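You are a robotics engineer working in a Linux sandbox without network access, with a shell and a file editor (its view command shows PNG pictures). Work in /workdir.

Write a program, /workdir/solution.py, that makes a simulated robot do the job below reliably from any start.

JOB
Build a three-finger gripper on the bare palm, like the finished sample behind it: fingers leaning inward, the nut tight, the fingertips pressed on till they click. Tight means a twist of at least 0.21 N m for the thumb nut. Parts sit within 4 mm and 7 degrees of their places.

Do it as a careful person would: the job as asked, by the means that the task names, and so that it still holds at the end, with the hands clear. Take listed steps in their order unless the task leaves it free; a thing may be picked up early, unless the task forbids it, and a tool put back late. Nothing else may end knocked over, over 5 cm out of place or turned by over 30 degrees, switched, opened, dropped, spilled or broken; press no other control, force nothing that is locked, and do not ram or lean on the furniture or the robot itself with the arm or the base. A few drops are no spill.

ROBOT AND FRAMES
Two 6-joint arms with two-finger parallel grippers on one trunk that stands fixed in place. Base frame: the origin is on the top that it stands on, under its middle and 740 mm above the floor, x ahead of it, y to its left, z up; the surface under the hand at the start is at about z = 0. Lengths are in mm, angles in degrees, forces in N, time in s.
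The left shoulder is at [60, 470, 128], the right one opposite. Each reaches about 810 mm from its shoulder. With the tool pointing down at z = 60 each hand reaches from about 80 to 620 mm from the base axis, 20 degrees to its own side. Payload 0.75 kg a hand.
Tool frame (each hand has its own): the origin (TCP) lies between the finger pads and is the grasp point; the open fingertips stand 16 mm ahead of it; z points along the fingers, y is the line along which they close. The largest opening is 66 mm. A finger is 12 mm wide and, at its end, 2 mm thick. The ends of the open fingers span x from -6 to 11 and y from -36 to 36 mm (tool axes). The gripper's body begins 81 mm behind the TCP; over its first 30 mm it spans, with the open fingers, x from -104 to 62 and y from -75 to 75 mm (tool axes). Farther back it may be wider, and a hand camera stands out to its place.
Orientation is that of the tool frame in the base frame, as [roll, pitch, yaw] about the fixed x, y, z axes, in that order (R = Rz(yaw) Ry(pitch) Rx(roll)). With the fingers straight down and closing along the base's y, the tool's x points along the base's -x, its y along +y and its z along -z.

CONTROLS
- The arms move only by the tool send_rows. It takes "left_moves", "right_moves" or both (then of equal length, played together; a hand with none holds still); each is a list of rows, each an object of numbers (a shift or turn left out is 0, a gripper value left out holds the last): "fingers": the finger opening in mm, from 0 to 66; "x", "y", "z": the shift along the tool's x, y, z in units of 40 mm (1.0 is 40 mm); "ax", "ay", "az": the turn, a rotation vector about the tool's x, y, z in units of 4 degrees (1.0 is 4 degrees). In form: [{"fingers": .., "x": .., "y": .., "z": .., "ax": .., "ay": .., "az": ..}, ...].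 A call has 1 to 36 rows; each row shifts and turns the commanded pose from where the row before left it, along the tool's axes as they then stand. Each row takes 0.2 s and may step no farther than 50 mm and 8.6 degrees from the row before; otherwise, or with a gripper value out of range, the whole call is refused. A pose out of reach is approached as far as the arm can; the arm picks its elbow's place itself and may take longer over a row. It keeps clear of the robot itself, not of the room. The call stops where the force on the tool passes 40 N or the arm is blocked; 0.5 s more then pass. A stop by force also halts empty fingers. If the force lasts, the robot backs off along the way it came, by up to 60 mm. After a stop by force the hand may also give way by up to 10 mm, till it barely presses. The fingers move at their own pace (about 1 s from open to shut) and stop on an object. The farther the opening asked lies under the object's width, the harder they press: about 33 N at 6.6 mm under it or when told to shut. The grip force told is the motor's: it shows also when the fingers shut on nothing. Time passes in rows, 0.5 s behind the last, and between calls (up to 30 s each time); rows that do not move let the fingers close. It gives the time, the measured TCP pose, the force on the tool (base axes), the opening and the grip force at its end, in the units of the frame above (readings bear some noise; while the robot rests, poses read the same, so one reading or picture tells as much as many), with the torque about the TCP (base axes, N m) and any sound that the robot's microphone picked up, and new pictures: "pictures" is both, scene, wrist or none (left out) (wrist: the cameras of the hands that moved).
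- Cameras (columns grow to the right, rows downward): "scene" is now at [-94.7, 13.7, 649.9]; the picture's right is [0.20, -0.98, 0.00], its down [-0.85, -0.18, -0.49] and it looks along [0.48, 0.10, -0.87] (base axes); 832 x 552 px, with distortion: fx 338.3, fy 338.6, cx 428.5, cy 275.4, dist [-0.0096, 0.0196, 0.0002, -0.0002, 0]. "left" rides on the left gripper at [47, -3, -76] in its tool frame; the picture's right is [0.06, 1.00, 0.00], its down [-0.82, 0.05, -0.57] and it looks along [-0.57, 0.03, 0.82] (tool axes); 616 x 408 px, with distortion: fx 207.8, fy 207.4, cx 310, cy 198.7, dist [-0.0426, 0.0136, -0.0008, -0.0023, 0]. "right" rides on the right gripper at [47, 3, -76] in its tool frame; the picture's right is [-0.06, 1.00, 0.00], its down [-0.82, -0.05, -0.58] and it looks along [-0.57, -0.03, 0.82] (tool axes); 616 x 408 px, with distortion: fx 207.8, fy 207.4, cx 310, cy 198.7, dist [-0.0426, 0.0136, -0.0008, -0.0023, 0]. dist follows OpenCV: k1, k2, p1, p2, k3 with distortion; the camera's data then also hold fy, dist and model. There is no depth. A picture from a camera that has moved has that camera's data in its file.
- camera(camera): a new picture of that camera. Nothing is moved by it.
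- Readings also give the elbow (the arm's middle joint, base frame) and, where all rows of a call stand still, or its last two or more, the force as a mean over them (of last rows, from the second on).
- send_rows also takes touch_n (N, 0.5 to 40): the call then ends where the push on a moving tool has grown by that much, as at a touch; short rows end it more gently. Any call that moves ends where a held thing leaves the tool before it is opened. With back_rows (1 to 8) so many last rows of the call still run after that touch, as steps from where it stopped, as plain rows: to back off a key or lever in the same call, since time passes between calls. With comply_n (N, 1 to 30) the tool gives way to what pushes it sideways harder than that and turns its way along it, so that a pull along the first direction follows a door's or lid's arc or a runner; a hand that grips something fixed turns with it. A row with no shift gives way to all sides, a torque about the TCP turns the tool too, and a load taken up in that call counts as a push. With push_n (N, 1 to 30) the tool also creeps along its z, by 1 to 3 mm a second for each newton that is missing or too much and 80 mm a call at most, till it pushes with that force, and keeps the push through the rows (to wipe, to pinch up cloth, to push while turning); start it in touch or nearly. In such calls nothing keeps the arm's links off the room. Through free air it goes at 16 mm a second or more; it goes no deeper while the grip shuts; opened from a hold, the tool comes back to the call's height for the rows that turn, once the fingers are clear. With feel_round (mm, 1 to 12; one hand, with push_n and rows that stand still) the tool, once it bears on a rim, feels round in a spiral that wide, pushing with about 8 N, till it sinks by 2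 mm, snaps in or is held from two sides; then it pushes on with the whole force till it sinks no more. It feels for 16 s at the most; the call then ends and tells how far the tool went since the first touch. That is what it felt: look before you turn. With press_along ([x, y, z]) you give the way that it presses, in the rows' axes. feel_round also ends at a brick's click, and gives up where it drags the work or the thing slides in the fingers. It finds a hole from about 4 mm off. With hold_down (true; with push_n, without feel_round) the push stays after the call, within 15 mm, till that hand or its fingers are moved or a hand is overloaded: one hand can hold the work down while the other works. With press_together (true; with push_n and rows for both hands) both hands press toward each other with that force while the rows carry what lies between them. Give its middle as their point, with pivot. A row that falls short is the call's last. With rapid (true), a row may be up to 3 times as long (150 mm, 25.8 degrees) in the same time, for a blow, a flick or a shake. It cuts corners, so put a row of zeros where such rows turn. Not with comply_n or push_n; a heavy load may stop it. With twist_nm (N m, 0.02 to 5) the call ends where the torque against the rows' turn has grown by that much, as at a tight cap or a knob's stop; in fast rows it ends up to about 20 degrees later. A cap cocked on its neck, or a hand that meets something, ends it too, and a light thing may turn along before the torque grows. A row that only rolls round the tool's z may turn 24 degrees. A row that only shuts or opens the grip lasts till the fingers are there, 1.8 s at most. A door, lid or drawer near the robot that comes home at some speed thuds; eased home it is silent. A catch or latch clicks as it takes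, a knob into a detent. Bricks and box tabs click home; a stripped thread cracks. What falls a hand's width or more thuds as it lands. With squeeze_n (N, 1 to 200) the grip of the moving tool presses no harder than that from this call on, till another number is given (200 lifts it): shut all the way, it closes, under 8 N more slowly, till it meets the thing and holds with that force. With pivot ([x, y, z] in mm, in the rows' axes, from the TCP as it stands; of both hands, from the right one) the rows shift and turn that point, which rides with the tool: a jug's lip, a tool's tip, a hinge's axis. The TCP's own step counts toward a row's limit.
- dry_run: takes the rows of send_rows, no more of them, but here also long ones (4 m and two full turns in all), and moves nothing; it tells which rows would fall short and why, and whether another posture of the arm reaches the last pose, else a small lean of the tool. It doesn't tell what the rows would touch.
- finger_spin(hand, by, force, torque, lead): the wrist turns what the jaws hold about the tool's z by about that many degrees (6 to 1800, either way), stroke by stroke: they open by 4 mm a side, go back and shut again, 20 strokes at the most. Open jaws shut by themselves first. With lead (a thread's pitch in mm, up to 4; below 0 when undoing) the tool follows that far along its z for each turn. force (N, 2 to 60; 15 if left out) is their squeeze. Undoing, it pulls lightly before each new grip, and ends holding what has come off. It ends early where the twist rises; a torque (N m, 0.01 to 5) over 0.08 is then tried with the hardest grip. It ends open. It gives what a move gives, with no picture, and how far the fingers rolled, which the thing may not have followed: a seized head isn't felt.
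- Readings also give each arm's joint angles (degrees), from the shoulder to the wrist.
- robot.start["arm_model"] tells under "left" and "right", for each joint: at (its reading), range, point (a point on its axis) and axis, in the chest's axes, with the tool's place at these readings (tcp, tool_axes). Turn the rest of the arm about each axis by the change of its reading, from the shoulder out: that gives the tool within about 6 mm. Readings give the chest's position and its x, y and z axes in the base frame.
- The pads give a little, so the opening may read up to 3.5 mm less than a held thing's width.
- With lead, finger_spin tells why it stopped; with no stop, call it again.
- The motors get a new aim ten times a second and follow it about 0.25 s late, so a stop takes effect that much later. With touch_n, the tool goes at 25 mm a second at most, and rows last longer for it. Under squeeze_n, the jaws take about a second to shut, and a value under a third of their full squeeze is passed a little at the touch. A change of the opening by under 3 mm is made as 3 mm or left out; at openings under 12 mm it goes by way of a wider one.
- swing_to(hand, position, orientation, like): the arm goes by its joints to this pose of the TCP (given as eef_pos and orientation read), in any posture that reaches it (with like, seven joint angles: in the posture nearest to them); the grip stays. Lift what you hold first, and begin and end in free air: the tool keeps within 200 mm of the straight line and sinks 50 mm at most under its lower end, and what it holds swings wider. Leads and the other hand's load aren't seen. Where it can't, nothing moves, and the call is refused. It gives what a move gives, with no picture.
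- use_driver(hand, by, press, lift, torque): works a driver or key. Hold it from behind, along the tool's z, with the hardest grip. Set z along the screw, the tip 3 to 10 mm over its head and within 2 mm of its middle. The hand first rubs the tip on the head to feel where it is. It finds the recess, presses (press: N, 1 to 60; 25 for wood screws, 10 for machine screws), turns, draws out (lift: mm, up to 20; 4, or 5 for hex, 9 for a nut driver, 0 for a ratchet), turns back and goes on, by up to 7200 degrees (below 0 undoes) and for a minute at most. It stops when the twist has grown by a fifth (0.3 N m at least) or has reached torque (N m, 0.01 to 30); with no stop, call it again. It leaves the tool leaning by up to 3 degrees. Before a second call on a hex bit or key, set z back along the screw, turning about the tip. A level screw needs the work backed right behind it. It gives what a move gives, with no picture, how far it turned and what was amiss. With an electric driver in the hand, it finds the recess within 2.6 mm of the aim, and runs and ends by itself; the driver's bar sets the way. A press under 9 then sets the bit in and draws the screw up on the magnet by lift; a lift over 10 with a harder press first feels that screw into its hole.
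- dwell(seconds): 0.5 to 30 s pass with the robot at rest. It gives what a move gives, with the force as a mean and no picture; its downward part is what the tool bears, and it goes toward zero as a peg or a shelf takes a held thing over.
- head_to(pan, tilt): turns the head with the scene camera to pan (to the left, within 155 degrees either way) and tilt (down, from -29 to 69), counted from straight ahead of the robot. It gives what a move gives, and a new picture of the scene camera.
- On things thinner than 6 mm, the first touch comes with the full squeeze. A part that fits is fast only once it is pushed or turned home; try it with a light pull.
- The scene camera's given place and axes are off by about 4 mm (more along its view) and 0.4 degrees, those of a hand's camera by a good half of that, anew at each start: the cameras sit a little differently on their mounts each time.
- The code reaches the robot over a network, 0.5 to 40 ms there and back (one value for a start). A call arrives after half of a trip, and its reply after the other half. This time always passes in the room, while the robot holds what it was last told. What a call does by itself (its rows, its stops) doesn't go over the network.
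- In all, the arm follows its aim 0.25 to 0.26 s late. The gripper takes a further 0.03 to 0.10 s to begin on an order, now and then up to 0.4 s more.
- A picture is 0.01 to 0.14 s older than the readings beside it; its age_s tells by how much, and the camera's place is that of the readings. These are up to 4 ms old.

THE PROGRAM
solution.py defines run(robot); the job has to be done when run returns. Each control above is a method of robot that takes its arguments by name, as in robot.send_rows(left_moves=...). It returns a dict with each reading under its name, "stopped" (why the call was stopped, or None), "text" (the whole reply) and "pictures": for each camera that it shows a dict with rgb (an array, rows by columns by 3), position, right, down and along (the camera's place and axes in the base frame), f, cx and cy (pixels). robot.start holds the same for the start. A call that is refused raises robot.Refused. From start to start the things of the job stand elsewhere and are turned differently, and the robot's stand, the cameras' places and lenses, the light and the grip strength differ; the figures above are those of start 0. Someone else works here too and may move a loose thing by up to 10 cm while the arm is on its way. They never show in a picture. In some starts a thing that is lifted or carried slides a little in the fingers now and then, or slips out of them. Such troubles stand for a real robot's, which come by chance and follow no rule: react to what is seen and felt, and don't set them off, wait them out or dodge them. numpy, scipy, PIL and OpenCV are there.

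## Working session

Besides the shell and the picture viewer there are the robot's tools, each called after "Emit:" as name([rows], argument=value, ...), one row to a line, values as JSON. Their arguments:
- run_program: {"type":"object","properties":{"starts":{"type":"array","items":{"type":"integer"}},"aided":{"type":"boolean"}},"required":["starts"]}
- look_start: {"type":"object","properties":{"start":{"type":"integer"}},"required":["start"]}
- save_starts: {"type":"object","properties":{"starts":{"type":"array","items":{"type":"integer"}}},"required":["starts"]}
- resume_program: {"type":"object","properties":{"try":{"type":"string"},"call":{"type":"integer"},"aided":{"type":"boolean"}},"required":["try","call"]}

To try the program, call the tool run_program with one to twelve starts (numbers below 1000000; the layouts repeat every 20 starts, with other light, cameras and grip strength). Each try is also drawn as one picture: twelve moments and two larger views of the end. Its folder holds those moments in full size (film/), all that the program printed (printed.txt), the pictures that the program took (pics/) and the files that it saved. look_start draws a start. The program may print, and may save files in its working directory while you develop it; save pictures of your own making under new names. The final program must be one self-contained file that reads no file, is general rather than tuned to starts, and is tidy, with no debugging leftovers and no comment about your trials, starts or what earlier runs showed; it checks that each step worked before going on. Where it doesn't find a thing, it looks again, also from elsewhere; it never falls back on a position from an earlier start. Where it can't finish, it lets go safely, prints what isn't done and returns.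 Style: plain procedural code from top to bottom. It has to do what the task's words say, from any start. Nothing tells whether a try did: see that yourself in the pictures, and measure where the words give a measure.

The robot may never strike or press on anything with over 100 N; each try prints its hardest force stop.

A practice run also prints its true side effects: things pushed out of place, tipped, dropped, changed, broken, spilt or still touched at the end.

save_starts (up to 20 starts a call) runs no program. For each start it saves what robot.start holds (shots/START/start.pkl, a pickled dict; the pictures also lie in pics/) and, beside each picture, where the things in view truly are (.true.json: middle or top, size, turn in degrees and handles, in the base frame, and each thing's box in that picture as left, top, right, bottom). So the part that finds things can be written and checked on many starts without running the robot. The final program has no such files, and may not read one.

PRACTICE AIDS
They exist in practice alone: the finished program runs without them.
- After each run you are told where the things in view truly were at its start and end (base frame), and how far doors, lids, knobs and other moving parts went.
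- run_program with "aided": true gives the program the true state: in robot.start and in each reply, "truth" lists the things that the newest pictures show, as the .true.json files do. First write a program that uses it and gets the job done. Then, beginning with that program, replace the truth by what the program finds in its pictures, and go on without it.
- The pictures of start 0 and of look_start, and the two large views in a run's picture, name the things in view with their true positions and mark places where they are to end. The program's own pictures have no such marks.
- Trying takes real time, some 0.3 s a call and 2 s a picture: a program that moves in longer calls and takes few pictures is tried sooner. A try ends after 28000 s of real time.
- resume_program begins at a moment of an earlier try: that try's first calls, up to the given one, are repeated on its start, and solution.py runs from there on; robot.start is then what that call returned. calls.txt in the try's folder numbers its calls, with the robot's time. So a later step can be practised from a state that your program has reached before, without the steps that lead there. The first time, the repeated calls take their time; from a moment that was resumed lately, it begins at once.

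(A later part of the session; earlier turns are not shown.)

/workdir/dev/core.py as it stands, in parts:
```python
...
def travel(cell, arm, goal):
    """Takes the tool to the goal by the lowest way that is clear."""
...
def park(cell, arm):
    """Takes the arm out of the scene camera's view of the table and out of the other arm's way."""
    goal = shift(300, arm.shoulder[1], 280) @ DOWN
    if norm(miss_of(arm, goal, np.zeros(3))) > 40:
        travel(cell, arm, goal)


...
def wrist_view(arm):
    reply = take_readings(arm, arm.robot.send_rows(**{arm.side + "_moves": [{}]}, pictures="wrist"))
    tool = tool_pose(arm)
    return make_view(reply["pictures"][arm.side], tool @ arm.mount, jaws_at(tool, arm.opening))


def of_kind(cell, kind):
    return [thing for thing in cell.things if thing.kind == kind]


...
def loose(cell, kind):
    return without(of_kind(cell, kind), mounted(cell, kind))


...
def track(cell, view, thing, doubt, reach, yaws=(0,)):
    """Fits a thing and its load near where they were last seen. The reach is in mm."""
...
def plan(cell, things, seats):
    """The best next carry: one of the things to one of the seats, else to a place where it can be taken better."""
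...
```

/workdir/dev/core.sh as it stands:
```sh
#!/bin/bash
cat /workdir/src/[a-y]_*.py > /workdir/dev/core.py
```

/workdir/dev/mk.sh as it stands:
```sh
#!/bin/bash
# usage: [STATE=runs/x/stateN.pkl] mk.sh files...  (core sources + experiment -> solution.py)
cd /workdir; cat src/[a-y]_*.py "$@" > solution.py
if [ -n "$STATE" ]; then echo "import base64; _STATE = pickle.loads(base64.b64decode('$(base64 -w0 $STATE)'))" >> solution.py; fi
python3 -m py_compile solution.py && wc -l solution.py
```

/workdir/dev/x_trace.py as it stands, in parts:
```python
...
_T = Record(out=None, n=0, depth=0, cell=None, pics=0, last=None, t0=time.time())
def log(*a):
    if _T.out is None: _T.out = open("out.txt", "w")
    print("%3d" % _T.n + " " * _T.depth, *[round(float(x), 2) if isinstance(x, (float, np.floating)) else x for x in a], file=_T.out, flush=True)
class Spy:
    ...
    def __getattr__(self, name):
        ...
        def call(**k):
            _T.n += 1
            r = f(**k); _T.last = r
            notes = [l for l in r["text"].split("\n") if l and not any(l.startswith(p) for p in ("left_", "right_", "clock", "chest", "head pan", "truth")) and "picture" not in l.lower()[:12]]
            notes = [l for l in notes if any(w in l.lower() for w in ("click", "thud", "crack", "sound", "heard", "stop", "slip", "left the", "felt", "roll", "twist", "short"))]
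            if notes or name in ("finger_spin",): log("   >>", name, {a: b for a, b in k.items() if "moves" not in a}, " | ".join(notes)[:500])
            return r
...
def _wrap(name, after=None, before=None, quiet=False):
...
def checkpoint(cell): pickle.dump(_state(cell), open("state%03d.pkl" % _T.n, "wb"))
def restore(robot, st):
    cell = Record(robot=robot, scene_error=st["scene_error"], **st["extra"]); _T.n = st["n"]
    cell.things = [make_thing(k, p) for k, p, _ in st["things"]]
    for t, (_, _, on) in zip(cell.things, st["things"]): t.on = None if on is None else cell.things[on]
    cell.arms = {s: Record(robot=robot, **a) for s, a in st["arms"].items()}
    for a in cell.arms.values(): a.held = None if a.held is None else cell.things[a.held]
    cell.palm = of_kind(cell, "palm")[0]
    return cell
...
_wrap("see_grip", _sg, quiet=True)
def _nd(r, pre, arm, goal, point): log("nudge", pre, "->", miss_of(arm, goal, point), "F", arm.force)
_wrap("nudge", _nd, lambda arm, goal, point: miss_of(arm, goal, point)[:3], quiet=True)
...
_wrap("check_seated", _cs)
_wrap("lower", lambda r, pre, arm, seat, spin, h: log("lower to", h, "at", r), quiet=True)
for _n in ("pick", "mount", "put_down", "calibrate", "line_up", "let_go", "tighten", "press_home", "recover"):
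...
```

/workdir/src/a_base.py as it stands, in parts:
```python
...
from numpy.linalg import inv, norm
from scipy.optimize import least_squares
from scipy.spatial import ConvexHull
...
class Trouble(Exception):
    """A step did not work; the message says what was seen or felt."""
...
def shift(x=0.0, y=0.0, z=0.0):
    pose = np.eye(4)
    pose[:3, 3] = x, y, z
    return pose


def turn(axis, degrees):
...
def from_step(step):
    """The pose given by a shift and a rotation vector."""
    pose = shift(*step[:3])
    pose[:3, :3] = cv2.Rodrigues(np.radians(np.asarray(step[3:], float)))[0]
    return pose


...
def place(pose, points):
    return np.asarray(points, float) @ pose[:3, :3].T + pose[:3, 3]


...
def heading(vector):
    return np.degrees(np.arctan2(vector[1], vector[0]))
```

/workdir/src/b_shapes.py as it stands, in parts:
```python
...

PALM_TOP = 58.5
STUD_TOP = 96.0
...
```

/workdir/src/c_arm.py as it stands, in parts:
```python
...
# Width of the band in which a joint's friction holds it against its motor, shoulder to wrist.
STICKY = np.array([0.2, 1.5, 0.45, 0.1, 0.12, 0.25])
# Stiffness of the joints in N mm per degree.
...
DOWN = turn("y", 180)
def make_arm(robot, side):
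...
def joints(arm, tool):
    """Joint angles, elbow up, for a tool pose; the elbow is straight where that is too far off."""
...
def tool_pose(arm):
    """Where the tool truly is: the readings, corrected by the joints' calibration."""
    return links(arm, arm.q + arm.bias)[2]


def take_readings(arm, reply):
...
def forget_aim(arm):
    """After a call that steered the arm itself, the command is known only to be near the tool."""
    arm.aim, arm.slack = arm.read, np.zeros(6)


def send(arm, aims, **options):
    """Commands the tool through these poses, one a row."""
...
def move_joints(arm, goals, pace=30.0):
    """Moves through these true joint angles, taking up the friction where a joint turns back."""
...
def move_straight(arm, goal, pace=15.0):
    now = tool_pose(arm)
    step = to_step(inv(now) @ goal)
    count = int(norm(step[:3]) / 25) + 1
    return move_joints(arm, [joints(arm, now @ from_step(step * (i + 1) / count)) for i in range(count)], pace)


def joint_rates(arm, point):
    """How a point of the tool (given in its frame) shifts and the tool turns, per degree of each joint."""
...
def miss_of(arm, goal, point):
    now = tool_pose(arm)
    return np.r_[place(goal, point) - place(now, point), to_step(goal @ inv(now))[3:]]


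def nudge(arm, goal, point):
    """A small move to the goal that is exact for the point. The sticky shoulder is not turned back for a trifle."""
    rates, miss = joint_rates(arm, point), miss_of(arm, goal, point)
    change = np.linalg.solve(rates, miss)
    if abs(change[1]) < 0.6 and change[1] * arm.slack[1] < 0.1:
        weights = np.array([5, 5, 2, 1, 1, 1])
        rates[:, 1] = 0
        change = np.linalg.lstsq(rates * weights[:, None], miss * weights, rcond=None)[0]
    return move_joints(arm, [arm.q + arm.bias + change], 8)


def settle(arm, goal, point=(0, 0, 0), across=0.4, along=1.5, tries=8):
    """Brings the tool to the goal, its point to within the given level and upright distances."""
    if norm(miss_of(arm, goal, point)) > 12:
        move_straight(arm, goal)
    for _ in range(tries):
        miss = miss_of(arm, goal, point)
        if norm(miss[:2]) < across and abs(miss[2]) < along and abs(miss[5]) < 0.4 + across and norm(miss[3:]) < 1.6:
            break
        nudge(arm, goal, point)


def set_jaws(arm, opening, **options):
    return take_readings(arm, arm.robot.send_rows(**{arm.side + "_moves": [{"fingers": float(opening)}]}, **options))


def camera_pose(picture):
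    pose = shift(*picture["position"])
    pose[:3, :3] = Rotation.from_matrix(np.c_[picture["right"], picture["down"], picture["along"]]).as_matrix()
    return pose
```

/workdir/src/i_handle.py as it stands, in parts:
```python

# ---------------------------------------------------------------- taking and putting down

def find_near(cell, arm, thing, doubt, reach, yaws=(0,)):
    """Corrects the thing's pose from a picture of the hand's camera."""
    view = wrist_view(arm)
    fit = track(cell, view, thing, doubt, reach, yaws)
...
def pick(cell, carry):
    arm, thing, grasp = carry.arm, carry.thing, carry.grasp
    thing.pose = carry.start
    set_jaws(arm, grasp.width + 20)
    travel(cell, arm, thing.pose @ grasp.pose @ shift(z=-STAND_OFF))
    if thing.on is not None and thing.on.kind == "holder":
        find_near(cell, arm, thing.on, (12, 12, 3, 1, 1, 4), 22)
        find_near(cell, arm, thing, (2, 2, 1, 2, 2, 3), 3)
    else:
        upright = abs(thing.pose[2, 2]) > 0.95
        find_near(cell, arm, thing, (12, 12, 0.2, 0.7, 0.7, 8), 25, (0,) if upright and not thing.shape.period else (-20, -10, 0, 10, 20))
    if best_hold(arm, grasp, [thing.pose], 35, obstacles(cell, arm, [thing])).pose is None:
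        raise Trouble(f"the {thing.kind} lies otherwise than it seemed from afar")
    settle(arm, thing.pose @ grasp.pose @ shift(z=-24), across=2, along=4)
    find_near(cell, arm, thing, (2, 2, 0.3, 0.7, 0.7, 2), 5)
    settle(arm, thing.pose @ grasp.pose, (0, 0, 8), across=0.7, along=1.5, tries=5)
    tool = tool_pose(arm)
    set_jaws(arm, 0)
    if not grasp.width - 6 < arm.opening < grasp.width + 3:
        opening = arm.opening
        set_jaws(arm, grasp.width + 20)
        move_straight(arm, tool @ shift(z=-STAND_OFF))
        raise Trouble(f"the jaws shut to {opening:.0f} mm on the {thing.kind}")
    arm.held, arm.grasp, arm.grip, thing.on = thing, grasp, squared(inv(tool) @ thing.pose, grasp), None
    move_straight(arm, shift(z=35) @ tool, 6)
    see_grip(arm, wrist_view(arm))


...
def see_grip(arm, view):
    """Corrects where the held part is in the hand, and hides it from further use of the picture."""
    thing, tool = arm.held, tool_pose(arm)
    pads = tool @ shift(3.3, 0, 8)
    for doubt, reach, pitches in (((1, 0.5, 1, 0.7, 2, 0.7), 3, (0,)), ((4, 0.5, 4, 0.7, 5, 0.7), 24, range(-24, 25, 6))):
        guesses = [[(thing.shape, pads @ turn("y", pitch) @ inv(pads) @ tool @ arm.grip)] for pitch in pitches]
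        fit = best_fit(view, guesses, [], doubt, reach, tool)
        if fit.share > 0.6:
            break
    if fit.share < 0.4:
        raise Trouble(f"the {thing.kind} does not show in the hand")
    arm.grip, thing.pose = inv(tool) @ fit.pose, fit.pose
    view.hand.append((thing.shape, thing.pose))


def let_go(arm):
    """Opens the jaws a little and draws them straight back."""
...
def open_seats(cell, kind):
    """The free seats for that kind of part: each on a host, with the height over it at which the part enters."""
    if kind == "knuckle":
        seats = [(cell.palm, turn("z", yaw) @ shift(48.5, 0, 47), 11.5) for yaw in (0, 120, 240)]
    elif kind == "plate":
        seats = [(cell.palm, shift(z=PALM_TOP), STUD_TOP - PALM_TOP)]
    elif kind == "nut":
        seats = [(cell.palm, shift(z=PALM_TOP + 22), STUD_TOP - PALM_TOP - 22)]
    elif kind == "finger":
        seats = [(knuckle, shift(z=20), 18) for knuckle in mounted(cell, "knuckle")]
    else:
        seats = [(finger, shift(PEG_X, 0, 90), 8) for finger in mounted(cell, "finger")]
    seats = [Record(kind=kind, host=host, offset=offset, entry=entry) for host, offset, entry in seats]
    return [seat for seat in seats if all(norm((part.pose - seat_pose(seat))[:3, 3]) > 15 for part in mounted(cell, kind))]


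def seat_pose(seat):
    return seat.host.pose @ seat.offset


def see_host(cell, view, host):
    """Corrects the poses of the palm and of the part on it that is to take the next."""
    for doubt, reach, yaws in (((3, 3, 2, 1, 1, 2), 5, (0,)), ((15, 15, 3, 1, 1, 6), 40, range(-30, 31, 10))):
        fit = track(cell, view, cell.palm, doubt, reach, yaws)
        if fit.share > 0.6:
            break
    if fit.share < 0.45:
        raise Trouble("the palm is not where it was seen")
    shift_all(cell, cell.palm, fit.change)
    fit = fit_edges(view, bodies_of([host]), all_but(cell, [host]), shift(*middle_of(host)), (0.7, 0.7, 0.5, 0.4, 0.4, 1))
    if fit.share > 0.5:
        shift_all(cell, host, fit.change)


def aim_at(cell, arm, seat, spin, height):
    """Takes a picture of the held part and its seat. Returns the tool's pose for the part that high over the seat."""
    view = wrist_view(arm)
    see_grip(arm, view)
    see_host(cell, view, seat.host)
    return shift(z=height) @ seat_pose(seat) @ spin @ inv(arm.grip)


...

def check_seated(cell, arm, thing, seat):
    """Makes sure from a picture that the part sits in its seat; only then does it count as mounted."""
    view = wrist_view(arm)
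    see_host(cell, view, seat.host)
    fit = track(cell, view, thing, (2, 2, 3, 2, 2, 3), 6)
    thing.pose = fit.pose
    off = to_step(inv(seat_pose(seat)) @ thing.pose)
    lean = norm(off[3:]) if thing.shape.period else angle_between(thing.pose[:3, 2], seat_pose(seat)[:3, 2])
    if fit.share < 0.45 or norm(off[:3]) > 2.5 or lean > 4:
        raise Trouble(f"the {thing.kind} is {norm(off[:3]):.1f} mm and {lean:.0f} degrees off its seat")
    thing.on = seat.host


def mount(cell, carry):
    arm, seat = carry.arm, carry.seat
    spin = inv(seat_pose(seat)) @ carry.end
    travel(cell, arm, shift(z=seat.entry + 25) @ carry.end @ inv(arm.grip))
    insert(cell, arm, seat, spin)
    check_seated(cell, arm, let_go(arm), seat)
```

Emit:
resume_program(try="011_start8", call=166)

```text
start 8: the program crashed; ended at 524 s after 47 calls; force stops 0; side effects: none; picture: runs/013_start8/film.png
truly, at the start (base frame, mm): gripper palm middle [260.0, 52.0, 48.0], turned 80.0 degrees; clamp plate middle [298.0, 186.0, 11.0], turned -4.0 degrees; knuckle middle [193.0, 181.0, 19.0], turned 75.0 degrees; gripper finger middle [422.0, -73.0, 55.0], turned -87.0 degrees; knuckle middle [237.0, -83.0, 19.0], turned -100.0 degrees; gripper finger middle [424.0, -127.0, 55.0], turned -87.0 degrees; knuckle middle [215.0, 330.0, 19.0], turned -88.0 degrees; gripper finger middle [427.0, -182.0, 55.0], turned -87.0 degrees; thumb nut middle [281.0, 322.0, 8.0], turned -98.0 degrees; rubber fingertip middle [269.0, -161.0, 14.0], turned -110.0 degrees; rubber fingertip middle [323.0, -198.0, 14.0], turned -56.0 degrees; rubber fingertip middle [112.0, -166.0, 14.0], turned -81.0 degrees; finger holder middle [424.0, -131.0, 12.0], turned -87.0 degrees
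truly, at the end (base frame, mm): gripper palm middle [257.0, 52.0, 48.0], turned 74.0 degrees; clamp plate middle [257.0, 52.0, 69.0], turned -5.0 degrees; knuckle middle [286.0, 81.0, 65.0], turned 45.0 degrees; gripper finger middle [422.0, -73.0, 55.0], turned -87.0 degrees; knuckle middle [219.0, 63.0, 65.0], turned 164.0 degrees; gripper finger middle [424.0, -127.0, 55.0], turned -87.0 degrees; knuckle middle [267.0, 14.0, 65.0], turned -76.0 degrees; gripper finger middle [427.0, -182.0, 55.0], turned -87.0 degrees; thumb nut middle [257.0, 52.0, 87.0], turned 41.0 degrees; rubber fingertip middle [269.0, -161.0, 14.0], turned -110.0 degrees; rubber fingertip middle [323.0, -198.0, 14.0], turned -56.0 degrees; rubber fingertip middle [112.0, -166.0, 14.0], turned -81.0 degrees; finger holder middle [424.0, -131.0, 12.0], turned -87.0 degrees; safety goggles middle [590.0, -540.0, 37.0], turned -77.0 degrees
Traceback (most recent call last):
  File "solution.py", line 1389, in run
    try: _run(Spy(robot))
         ~~~~^^^^^^^^^^^^
  File "solution.py", line 1289, in run
    see_host(cell, view, cell.palm)
    ~~~~~~~~^^^^^^^^^^^^^^^^^^^^^^^
  File "solution.py", line 1189, in see_host
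    raise Trouble("the palm is not where it was seen")
<run_path>.Trouble: the palm is not where it was seen
```

```bash
cd /workdir && grep -v "^ *[0-9]* *nudge\|^left_j\|^right_\|^chest\|^head\|^left_el\|^clock\|^left_ori\|^left_eef\|>> finger" runs/013_start8/out.txt | cut -c1-400
```

```text
166 plan nut left pitch 0 w 29.6 cost 1.21 from [275.8  323.52  -0.01] to [254.65  54.    81.21] seat 1.0s real 1s
177 pick
180  track nut share 0.80 amt 62 cover 0.86 [ 0.41 -0.3  -0.06  0.06  0.24 -0.  ]
182  track nut share 0.79 amt 62 cover 0.86 [-0.05 -0.17 -0.15 -0.05  0.28  0.  ]
188  grip share 0.80 amt 54 vs plan [ 0.52  0.14 -1.19 -0.    0.78  0.  ] open 28.6
189 line_up
190  grip share 0.65 amt 44 vs plan [ 0.88  0.2  -1.32  0.03 -0.21  0.  ] open 28.6
190  track palm share 0.86 amt 300 cover 0.69 [ 0.08 -0.67 -0.59 -0.42 -0.12 -0.01]
195  grip share 0.75 amt 52 vs plan [ 0.6   0.04 -1.39 -0.14  0.84  0.  ] open 28.6
195  track palm share 0.82 amt 284 cover 0.68 [ 0.13 -0.17  0.66 -0.21 -0.11 -0.  ]
196 lower to 14.5 at 9.7
197 lower to 12.5 at 8.51
198 lower to 10.5 at 13.34
199 grip share 0.61 amt 40 vs plan [ 0.35  0.15 -1.27 -0.22  1.35  0.  ] open 28.6
199 track palm share 0.80 amt 288 cover 0.67 [ 0.35 -0.32  0.84 -0.19 -0.01  0.17]
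200 clock: 338.3
left_contact_force: [-1.8, 1.9, -1.1]
left_mean force: [-1.13, 2.76, -1.42]
left_moment: [-0.09, -0.1, 0.02]
left_opening: 65.5
left_grasp_force: 0.0
fingers rolled: 360.0
strokes: 4
200 tool [-0.39  1.79 21.2 ] [ -2.54  -2.29 -68.89] [-63.61  32.08  74.79  -2.61  69.45   6.1 ]
201 track palm share 0.74 amt 279 cover 0.68 [-0.15  1.23  0.3   0.07 -0.06  0.44]
201 track nut share 0.75 amt 62 cover 0.86 [ 0.27  0.21  5.02  0.98 -1.07  0.  ]
201 nut [ 0.31 -0.12  7.8  -0.2  -1.44 -0.01] palm [254.97  53.95   0.45] 50.5
202 clock: 370.3
left_contact_force: [0.7, -2.3, 0.3]
left_mean force: [1.49, -3.02, 0.74]
left_moment: [0.1, 0.07, 0.0]
left_opening: 44.2
left_grasp_force: 0.0
fingers rolled: 360.0
strokes: 4
202 tool [-1.16  1.12 14.72] [ -2.68  -2.35 -68.12] [-63.67  32.27  75.85  -2.69  68.08   5.33]
203 track palm share 0.73 amt 262 cover 0.66 [-0.31 -0.7   0.81  0.21 -0.17 -1.95]
203 track nut share 0.66 amt 56 cover 0.87 [-0.11 -0.67  9.76  0.3   0.73 -0.  ]
203 nut [-0.59 -0.44  5.55  0.74  0.26  0.  ] palm [254.26  53.3    0.54] 48.77
204 clock: 401.1
left_contact_force: [0.6, -1.6, -0.1]
left_mean force: [0.77, -1.47, 0.99]
left_moment: [0.11, 0.04, -0.01]
left_opening: 40.9
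left_grasp_force: 0.0
fingers rolled: 360.0
strokes: 4
204 tool [-0.24  1.28 12.62] [ -2.88  -2.9  -66.94] [-63.75  32.16  76.45  -2.54  67.03   4.03]
205 track palm share 0.57 amt 205 cover 0.65 [-0.75  0.12  0.75  0.15  0.28 -0.75]
205 track palm share 0.58 amt 207 cover 0.65 [-0.76  0.1   0.75  0.14  0.28 -0.76]
205 track nut share 0.58 amt 49 cover 0.87 [ 0.5  -1.47  9.82  0.1  -0.24  0.  ]
205 nut [-0.81 -1.41  3.54 -0.11 -0.24 -0.  ] palm [253.19  53.16   0.6 ] 47.95
206 clock: 432.0
left_contact_force: [-0.3, -0.1, -0.4]
left_mean force: [0.33, -0.27, 0.0]
left_moment: [-0.05, -0.03, 0.03]
left_opening: 40.8
left_grasp_force: 0.0
fingers rolled: 360.0
strokes: 4
206 tool [-0.56  0.76 10.65] [ -3.08  -2.94 -65.56] [-63.86  32.2   76.77  -2.64  66.51   2.59]
207 track palm share 0.56 amt 201 cover 0.65 [ 0.38  0.51  0.74  0.1  -0.13  0.16]
207 track palm share 0.56 amt 201 cover 0.65 [ 0.39  0.51  0.74  0.1  -0.14  0.15]
207 track nut share 0.62 amt 51 cover 0.87 [ 0.82 -1.57 10.27 -0.52 -0.49  0.  ]
207 nut [-0.65 -1.73  2.15 -0.71  0.06 -0.  ] palm [253.18  53.48   0.62] 47.92
208 clock: 463.1
left_contact_force: [0.4, 0.7, 0.4]
left_mean force: [-0.17, 1.15, 0.03]
left_moment: [-0.03, -0.02, 0.01]
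left_opening: 40.1
left_grasp_force: 0.0
fingers rolled: 360.0
strokes: 4
208 tool [-0.85 -0.04 10.78] [ -2.69  -2.87 -64.04] [-64.09  32.38  76.45  -2.27  66.88   0.71]
209 track palm share 0.56 amt 202 cover 0.65 [-0.25 -0.26  0.61 -0.34 -0.14 -0.43]
209 track palm share 0.56 amt 204 cover 0.65 [-0.26 -0.27  0.61 -0.35 -0.12 -0.43]
209 track nut share 0.65 amt 55 cover 0.87 [-0.03 -0.81  9.8   0.2   1.23 -0.  ]
209 nut [-0.66 -0.63  1.8   1.04  0.69  0.01] palm [252.37  53.38   0.55] 47.1
210 clock: 494.3
left_contact_force: [0.3, 0.5, 0.9]
left_mean force: [-0.11, -0.1, 0.12]
left_moment: [0.05, -0.02, 0.02]
left_opening: 40.7
left_grasp_force: 0.0
fingers rolled: 360.0
strokes: 4
210 tool [0.18 0.15 7.96] [ -2.64  -2.68 -63.06] [-64.04  32.62  76.65  -2.31  66.61  -0.23]
211 track palm share 0.52 amt 183 cover 0.65 [ 0.81 -0.02  0.9  -0.1   0.03  0.22]
211 track palm share 0.53 amt 186 cover 0.65 [ 0.82  0.01  0.92 -0.1   0.03  0.23]
211 track nut share 0.53 amt 42 cover 0.87 [ 0.82 -1.44 10.5  -0.41 -0.3   0.  ]
211 nut [-0.54 -1.67 -0.35 -0.5   0.1  -0.  ] palm [252.82  53.42   0.71] 47.06
212 clock: 523.2
left_contact_force: [0.2, 0.7, -0.6]
left_mean force: [-0.34, 0.45, -0.53]
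left_moment: [-0.11, -0.05, 0.0]
left_opening: 40.3
left_grasp_force: 0.1
fingers rolled: 181.0
strokes: 4
stopped: the twist at the wrist rose to the torque asked for
212 tool [-0.84  0.09  5.7 ] [ -2.61  -2.92 -68.75] [-64.1   32.67  77.    -2.34  66.1    5.44]
213 track palm share 0.40 amt 142 cover 0.65 [-0.16 -1.13  0.62 -0.95 -0.11 -1.57]
213 track palm share 0.36 amt 127 cover 0.65 [-0.45 -1.36  0.47 -1.4   0.17 -1.07]
213 END real 245s clock 523.9
```

```bash
cd /workdir && grep "nudge" runs/013_start8/out.txt | tail -8; cd runs/013_start8 && python3 ../../dev/mont.py f195* f199*palm* f201* f211*nut* f213*palm* -o /tmp/a.png -c 4 -s 0.8
```

```text
184  nudge [ 1.22 -0.   -0.65] -> [ 1.72 -0.2   1.92 -0.   -0.25  0.33] F [-2.3  1.5  0.4]
185  nudge [ 1.72 -0.2   1.92] -> [-0.12  0.41  1.31 -0.13 -0.04 -0.27] F [-2.   2.1  0.3]
192  nudge [ 0.37  1.01 -2.31] -> [ 0.57  0.39  3.22 -0.14 -0.14  0.06] F [-2.2  4.5 -1.5]
193  nudge [0.57 0.39 3.22] -> [ 0.67  0.42  2.1  -0.33 -0.2   0.04] F [-1.3  3.6 -1.3]
194  nudge [0.67 0.42 2.1 ] -> [-0.15  0.15 -1.42 -0.56 -0.17  0.12] F [-2.   3.7 -1.4]
196 nudge [-0.21  0.12 -6.24] -> [-0.45  0.16  4.8  -1.01 -0.18  0.07] F [ 2.7 -4.   0.2]
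197 nudge [-0.45  0.16  2.8 ] -> [-0.27  0.17  3.99 -0.03  0.04  0.11] F [ 3.6 -8.2 -3.4]
198 nudge [-0.27  0.17  1.99] -> [-0.54  0.76 -2.84  0.6   0.05 -0.08] F [ 1.4 -3.8 -1.2]
```

View /tmp/a.png

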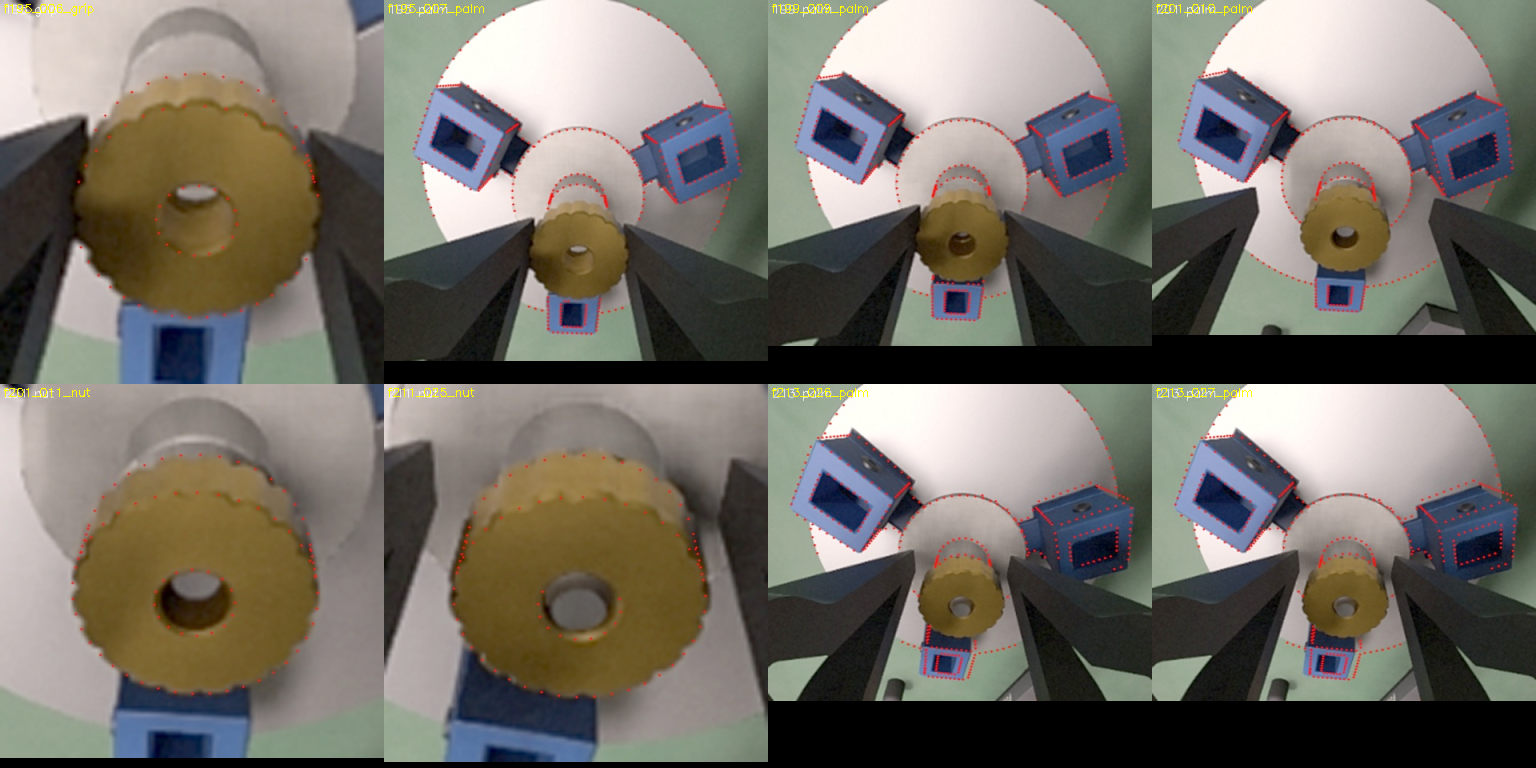

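```bash
cd /workdir && dev/core.sh; cat > dev/t_sends.py <<'EOF'
from lib import *
def load(run):
    S=pickle.load(open(f'../runs/{run}/sends.pkl','rb'))
    st=pickle.load(open('../shots/0/start.pkl','rb'));robot=Record(start=st)
    arms={x:make_arm(robot,x) for x in('left','right')}
    for s in S:
        a=arms[s['side']];a.q=s['q1'];J=joint_rates(a,np.zeros(3))
        s['tau']=(J[:3].T@s['F']*180/np.pi/1000+J[3:].T@s['M']);s['J']=J
    return S
if __name__=='__main__':
    for s in load(sys.argv[1]):
        da=s['aims'][-1]-s['a0'];dq=s['q1']-s['q0'];e=s['aims'][-1]-s['q1']
        print(s['n'],len(s['aims']),' | '.join('%6.2f %6.2f e%5.2f t%5.2f'%(da[j],dq[j],e[j],s['tau'][j]) for j in (0,1,2,4)))
EOF
cd dev; python3 t_sends.py 013_start8
```

```text
167 15  30.71  30.79 e-0.18 t-0.11 | -25.81 -28.42 e 1.05 t-0.21 |  53.66  53.00 e 0.04 t-0.22 | -25.95 -25.58 e-0.07 t 0.09
169 21  -0.28  -0.31 e-0.22 t-0.00 |   0.88   0.85 e 0.86 t-0.43 |   0.24   0.35 e-0.04 t-0.49 |  -0.16  -0.19 e 0.04 t 0.02
172 37   0.17   0.21 e-0.22 t-0.07 |  -0.14  -0.25 e 0.80 t 0.06 |  -0.45  -0.03 e-0.46 t 0.29 |   0.07  -0.13 e 0.32 t 0.29
174 26  -2.52  -2.96 e 0.15 t-0.08 | -13.67 -13.49 e 0.42 t-0.11 |  19.41  19.42 e-0.49 t 0.07 | -29.55 -29.72 e 0.71 t 0.11
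176 12   3.63   3.97 e-0.21 t-0.06 |  27.61  27.19 e 0.52 t 0.33 | -33.62 -33.45 e-0.60 t 1.38 |  50.15  50.67 e 0.35 t 0.80
179 15  -1.31  -1.08 e-0.50 t-0.15 | -19.67 -20.14 e 0.74 t 0.25 |  10.90  11.20 e-0.67 t 1.19 | -11.15 -10.89 e 0.20 t 0.72
181 4  -0.22  -0.10 e-0.68 t 0.23 |   4.55   4.51 e 0.60 t-0.32 |   2.47   1.83 e 0.03 t-0.19 |  -6.89  -6.84 e 0.28 t 0.16
183 2   0.01  -0.23 e-0.44 t 0.27 |   3.74   3.35 e 0.91 t-0.19 |   1.97   2.27 e-0.25 t 0.07 |  -5.42  -5.53 e 0.35 t 0.23
184 1   0.23   0.16 e-0.37 t-0.05 |   0.39   0.58 e 0.72 t 0.27 |  -0.45  -0.01 e-0.69 t 1.12 |   0.12  -0.15 e 0.62 t 0.62
185 1   0.07  -0.05 e-0.25 t 0.18 |   0.00   0.14 e 0.58 t 0.10 |  -0.51  -0.34 e-0.86 t 0.96 |   0.61   0.09 e 1.14 t 0.43
187 8  -0.34  -0.21 e-0.52 t-0.09 |  -6.57  -5.07 e-1.15 t 0.73 |  -2.60  -2.47 e-0.77 t 0.31 |   7.70   7.73 e 0.82 t-0.34
189 13 -30.78 -31.13 e-0.11 t 0.19 |  28.30  26.68 e 0.67 t 0.38 | -54.38 -54.18 e-0.87 t 1.48 |  25.38  26.25 e-0.15 t 1.04
191 2   0.35   0.29 e-0.04 t-0.16 |   1.33   0.92 e 0.92 t-0.64 |   2.43   2.17 e-0.56 t-0.52 |  -3.50  -3.90 e 0.35 t-0.02
192 1   0.07   0.01 e 0.02 t-0.04 |   0.40   0.71 e 0.61 t 0.66 |  -0.45  -0.03 e-0.97 t 1.68 |   0.39   0.12 e 0.62 t 0.89
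193 1   0.05  -0.03 e 0.10 t 0.15 |   0.00   0.09 e 0.52 t 0.55 |  -0.63  -0.37 e-1.24 t 1.30 |   0.86   0.47 e 1.01 t 0.66
194 1   0.08   0.05 e 0.13 t-0.08 |   0.00   0.01 e 0.51 t 0.60 |  -0.41  -0.70 e-0.95 t 1.43 |   0.56   0.88 e 0.69 t 0.75
196 1   0.10   0.02 e 0.20 t 0.34 |  -2.13   0.02 e-1.64 t-0.09 |   3.01   2.14 e-0.06 t-1.27 |  -3.51  -2.87 e 0.03 t-0.85
197 1   0.08   0.08 e 0.20 t-0.10 |  -0.93  -0.66 e-1.91 t 1.53 |   0.91   1.29 e-0.43 t-1.33 |  -0.98  -1.61 e 0.65 t-1.61
198 1   0.00   0.12 e 0.08 t-0.19 |  -0.16  -0.53 e-1.54 t 0.45 |  -0.22  -0.11 e-0.54 t-0.79 |   0.29   0.07 e 0.87 t-0.83
```

```bash
cd /workdir && python3 - <<'EOF'
p='src/a_base.py'; s=open(p).read()
s=s.replace("from scipy.optimize import least_squares","from scipy.optimize import least_squares, lsq_linear")
open(p,'w').write(s)
p='src/b_shapes.py'; s=open(p).read()
s=s.replace("PALM_TOP = 58.5","PALM_TOP = 58.0")
open(p,'w').write(s)
p='src/c_arm.py'; s=open(p).read()
a=s.index("def nudge("); b=s.index("def set_jaws(")
s=s[:a]+'''def nudge(arm, goal, point):
    """A small move toward the goal, as exact as can be for the point's level place.

    A joint that turns back stops at an uncertain angle, so it does that only where the others can't make up for it.
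    """
    weights = np.array([4, 4, 0.7, 1.2, 1.2, 2.5])
    rates, miss = joint_rates(arm, point) * weights[:, None], miss_of(arm, goal, point) * weights
    doubts = (0.12 * STICKY * norm(rates, axis=0)) ** 2
    best = None
    for back in itertools.product((False, True), repeat=3):
        free = np.r_[back, True, True, True]
        low, high = np.where(free | (arm.slack < 0), -np.inf, 0), np.where(free | (arm.slack >= 0), np.inf, 0)
        solution = lsq_linear(rates, miss, (low, high), "bvls")
        cost = 2 * solution.cost + doubts[free].sum()
        if best is None or cost < best.cost:
            best = Record(cost=cost, change=solution.x)
    return move_joints(arm, [arm.q + arm.bias + best.change], 8)


def settle(arm, goal, point=(0, 0, 0), across=1.0, along=2.0, tries=5):
    """Brings the tool to the goal, its point to within the given level and upright distances."""
    if norm(miss_of(arm, goal, point)) > 14:
        move_straight(arm, goal)
    for _ in range(tries):
        miss = miss_of(arm, goal, point)
        if norm(miss[:2]) < across and abs(miss[2]) < along and norm(miss[3:]) < 1.5 + across / 2:
            break
        nudge(arm, goal, point)


'''+s[b:]
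s=s.replace("STICKY = np.array([0.2, 1.5, 0.45, 0.1, 0.12, 0.25])","STICKY = np.array([0.2, 1.7, 0.5, 0.1, 0.2, 0.25])")
open(p,'w').write(s)

p='src/i_handle.py'; s=open(p).read()
s=s.replace('''turn("z", yaw) @ shift(48.5, 0, 47), 11.5)''','''turn("z", yaw) @ shift(48.5, 0, PALM_TOP - 12), 12)''')
s=s.replace('''    for doubt, reach, yaws in (((3, 3, 2, 1, 1, 2), 5, (0,)), ((15, 15, 3, 1, 1, 6), 40, range(-30, 31, 10))):
        fit = track(cell, view, cell.palm, doubt, reach, yaws)
        if fit.share > 0.6:
            break
''','''    fit = track(cell, view, cell.palm, (3, 3, 2, 1, 1, 2), 5)
    for reach, yaws in ((8, range(-9, 10, 3)), (40, range(-32, 33, 4))):
        if fit.share < 0.65:
            fit = max(fit, track(cell, view, cell.palm, (reach, reach, 2, 1, 1, 3), reach, yaws), key=lambda fit: fit.share)
''')
a=s.index("def aim_at("); b=s.index("def check_seated(")
s=s[:a]+'''def over_seat(carry, height):
    """The tool's pose that holds the part in line with its seat, that high over it."""
    return shift(z=height) @ seat_pose(carry.seat) @ carry.spin @ inv(carry.arm.grip)


def offset_from_seat(carry):
    return (tool_pose(carry.arm) @ carry.arm.grip - seat_pose(carry.seat))[:3, 3]


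def see_both(cell, carry):
    view = wrist_view(carry.arm)
    see_grip(carry.arm, view)
    see_host(cell, view, carry.seat.host)


def lower(carry, height):
    nudge(carry.arm, over_seat(carry, height), carry.arm.grip[:3, 3])
    return offset_from_seat(carry)[2]


def line_up(cell, carry):
    """Brings the held part down to just over its seat in steady steps, which the joints follow best."""
    arm, entry = carry.arm, carry.seat.entry
    for tolerance in (0.5, 0.6, 0.7, 0.9, 1.2):
        if offset_from_seat(carry)[2] < entry + 20:
            move_straight(arm, shift(z=entry + 26 - offset_from_seat(carry)[2]) @ tool_pose(arm), 8)
        see_both(cell, carry)
        move_straight(arm, over_seat(carry, entry + 18))
        lower(carry, entry + 13)
        lower(carry, entry + 8)
        see_both(cell, carry)
        lower(carry, entry + 3)
        miss = miss_of(arm, over_seat(carry, entry), arm.grip[:3, 3])
        if norm(miss[:2]) < tolerance and norm(miss[3:]) < 2.2:
            return


def enter(cell, carry, depth):
    """Lowers the held part that far into or onto its seat. Where it meets the rim, it is lined up anew."""
    arm, entry = carry.arm, carry.seat.entry
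    for _ in range(7):
        line_up(cell, carry)
        free = min(arm.force[2], 4)
        for _ in range(4):
            height = lower(carry, min(offset_from_seat(carry)[2], entry + 3) - 4.5)
            if height < entry - depth:
                return
            if arm.force[2] > free + 6:
                break
    raise Trouble(f"the {carry.seat.kind} does not go in")


def sink(carry):
    """Lowers a part that has entered till it bears on its seat."""
    for _ in range(10):
        height = lower(carry, offset_from_seat(carry)[2] - 6)
        if height < 0 or carry.arm.force[2] > (8 if height < 2 else 14):
            break


'''+s[b:]
s=s.replace('''    thing.on = seat.host
''','''    thing.pose, thing.on = seat_pose(seat) @ from_step(off * [0.5, 0.5, 0, 0, 0, 0.5 * bool(thing.shape.period)]), seat.host
''')
a=s.index("def mount(")
s=s[:a]+'''def mount(cell, carry):
    arm, seat = carry.arm, carry.seat
    carry.spin = inv(seat_pose(seat)) @ carry.end
    travel(cell, arm, over_seat(carry, seat.entry + 26))
    enter(cell, carry, 5)
    sink(carry)
    check_seated(cell, arm, let_go(arm), seat)
'''
s=s.replace('''    settle(arm, thing.pose @ grasp.pose @ shift(z=-24), across=2, along=4)
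    find_near(cell, arm, thing, (2, 2, 0.3, 0.7, 0.7, 2), 5)
    settle(arm, thing.pose @ grasp.pose, (0, 0, 8), across=0.7, along=1.5, tries=5)
''','''    move_straight(arm, thing.pose @ grasp.pose @ shift(z=-26))
    find_near(cell, arm, thing, (2, 2, 0.3, 0.7, 0.7, 2), 5)
    move_straight(arm, thing.pose @ grasp.pose @ shift(z=-11))
    nudge(arm, thing.pose @ grasp.pose @ shift(z=-5), PADS)
    nudge(arm, thing.pose @ grasp.pose, PADS)
    settle(arm, thing.pose @ grasp.pose, PADS, along=2.5, tries=2)
''')
s=s.replace("pads = tool @ shift(3.3, 0, 8)","pads = tool @ shift(*PADS)")
s=s.replace('''# ---------------------------------------------------------------- taking and putting down
''','''# ---------------------------------------------------------------- taking and putting down

PADS = np.array([3.3, 0.0, 8.0])

''')
open(p,'w').write(s)
p='dev/x_trace.py'; s=open(p).read()
s=s.replace('''_wrap("lower", lambda r, pre, arm, seat, spin, h: log("lower to", h, "at", r), quiet=True)''','''_wrap("lower", lambda r, pre, carry, h: log("lower", round(h, 1), "at", offset_from_seat(carry), "rot", miss_of(carry.arm, over_seat(carry, 0), np.zeros(3))[3:], "F", carry.arm.force), quiet=True)''')
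s=s.replace('''def _nd(r, pre, arm, goal, point): log(''','''def _nd(r, pre, arm, goal, point): sys._getframe(2).f_code.co_name == "lower" or log(''')
s=s.replace('''            if notes or name in ("finger_spin",): log(''','''            if notes: log(''')
open(p,'w').write(s)
EOF
cat > dev/x_nut2.py <<'EOF'


def run(robot):
    cell = restore(robot, _STATE); _T.n = 212
    arm = cell.arms["left"]; take_readings(arm, robot.start); forget_aim(arm)
    seat = open_seats(cell, "nut")[0]; nut = of_kind(cell, "nut")[0]; nut.pose = seat_pose(seat); nut.on = cell.palm
    def truth():
        r = take_readings(arm, robot.send_rows(left_moves=[{}, {}, {}], pictures="wrist"))
        T = r["truth"]; T = T["things"] if isinstance(T, dict) else T
        return r, {t["name"]: t for t in T}
    r, T = truth(); log(T["thumb nut"], T["gripper palm"])
    move_straight(arm, shift(z=35) @ tool_pose(arm))
    see_host(cell, wrist_view(arm), cell.palm)
    goal = seat_pose(seat) @ shift(z=18); goal[:3, :3] = (turn("z", heading(tool_pose(arm)[:2, 0]) + 180) @ DOWN)[:3, :3]
    move_straight(arm, goal @ shift(z=-10)); nudge(arm, goal @ shift(z=-5), PADS); nudge(arm, goal, PADS)
    for k in range(3):
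        send(arm, [arm.aim @ turn("z", -3 if k < 2 else 4)]); r, T = truth(); log("free", r["left_moment"], arm.q[5], (joints(arm, arm.aim) - arm.q)[5])
    set_jaws(arm, 0, squeeze_n=200)
    for k in range(14):
        send(arm, [arm.aim @ turn("z", 2)]); r, T = truth()
        log("turn", r["left_moment"], arm.q[5], (joints(arm, arm.aim) - arm.q)[5], "nut", T["thumb nut"]["yaw"], "palm", T["gripper palm"]["yaw"], r["left_grasp_force"], arm.force)
    set_jaws(arm, 42)
    move_straight(arm, shift(z=45) @ tool_pose(arm))
    see_host(cell, wrist_view(arm), cell.palm)
    checkpoint(cell)
    for kind in ("finger", "tip"):
        carry = plan(cell, loose(cell, kind), open_seats(cell, kind))
        for other in cell.arms.values():
            if other is not carry.arm: park(cell, other)
        pick(cell, carry)
        mount(cell, carry)
    checkpoint(cell)
EOF
STATE=runs/013_start8/state211.pkl dev/mk.sh dev/x_nut2.py dev/x_trace.py; sed -n '209,213p' runs/013_start8/calls.txt; wc -l runs/013_start8/calls.txt
```

```text
1419 solution.py
209 463.8 s send_rows
210 494.3 s finger_spin
211 495.1 s send_rows
212 523.2 s finger_spin
213 523.9 s send_rows
213 runs/013_start8/calls.txt
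```

Emit:
resume_program(try="013_start8", call=212, aided=true)

```text
start 8: the program crashed; ended at 948 s after 229 calls; force stops 0; side effects: grip finger is still touched; grip tip is still touched; picture: runs/014_start8/film.png
truly, at the start (base frame, mm): gripper palm middle [260.0, 52.0, 48.0], turned 80.0 degrees; clamp plate middle [298.0, 186.0, 11.0], turned -4.0 degrees; knuckle middle [193.0, 181.0, 19.0], turned 75.0 degrees; gripper finger middle [422.0, -73.0, 55.0], turned -87.0 degrees; knuckle middle [237.0, -83.0, 19.0], turned -100.0 degrees; gripper finger middle [424.0, -127.0, 55.0], turned -87.0 degrees; knuckle middle [215.0, 330.0, 19.0], turned -88.0 degrees; gripper finger middle [427.0, -182.0, 55.0], turned -87.0 degrees; thumb nut middle [281.0, 322.0, 8.0], turned -98.0 degrees; rubber fingertip middle [269.0, -161.0, 14.0], turned -110.0 degrees; rubber fingertip middle [323.0, -198.0, 14.0], turned -56.0 degrees; rubber fingertip middle [112.0, -166.0, 14.0], turned -81.0 degrees; finger holder middle [424.0, -131.0, 12.0], turned -87.0 degrees
truly, at the end (base frame, mm): gripper palm middle [249.0, 49.0, 48.0], turned 70.0 degrees; clamp plate middle [249.0, 49.0, 69.0], turned -40.0 degrees; knuckle middle [280.0, 75.0, 65.0], turned 40.0 degrees; gripper finger middle [265.0, 3.0, 145.0], turned -54.0 degrees; knuckle middle [212.0, 63.0, 65.0], turned 160.0 degrees; gripper finger middle [424.0, -127.0, 55.0], turned -87.0 degrees; knuckle middle [256.0, 9.0, 65.0], turned -80.0 degrees; gripper finger middle [427.0, -182.0, 55.0], turned -87.0 degrees; thumb nut middle [249.0, 49.0, 88.0], turned -84.0 degrees; rubber fingertip middle [269.0, -161.0, 14.0], turned -110.0 degrees; rubber fingertip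 middle [323.0, -198.0, 14.0], turned -56.0 degrees; rubber fingertip middle [257.0, 6.0, 197.0], turned -28.0 degrees; finger holder middle [424.0, -130.0, 12.0], turned -87.0 degrees; safety goggles middle [590.0, -540.0, 37.0], turned -77.0 degrees
Traceback (most recent call last):
  File "solution.py", line 1417, in run
    try: _run(Spy(robot))
         ~~~~^^^^^^^^^^^^
  File "solution.py", line 1320, in run
    mount(cell, carry)
    ~~~~~^^^^^^^^^^^^^
  File "solution.py", line 1361, in g
    r = f(*a, **k)
  File "solution.py", line 1287, in mount
    enter(cell, carry, 5)
    ~~~~~^^^^^^^^^^^^^^^^
  File "solution.py", line 1251, in enter
    line_up(cell, carry)
    ~~~~~~~^^^^^^^^^^^^^
  File "solution.py", line 1361, in g
    r = f(*a, **k)
  File "solution.py", line 1236, in line_up
    see_both(cell, carry)
    ~~~~~~~~^^^^^^^^^^^^^
  File "solution.py", line 1222, in see_both
    see_host(cell, view, carry.seat.host)
    ~~~~~~~~^^^^^^^^^^^^^^^^^^^^^^^^^^^^^
  File "solution.py", line 1203, in see_host
    raise Trouble("the palm is not where it was seen")
<run_path>.Trouble: the palm is not where it was seen
```

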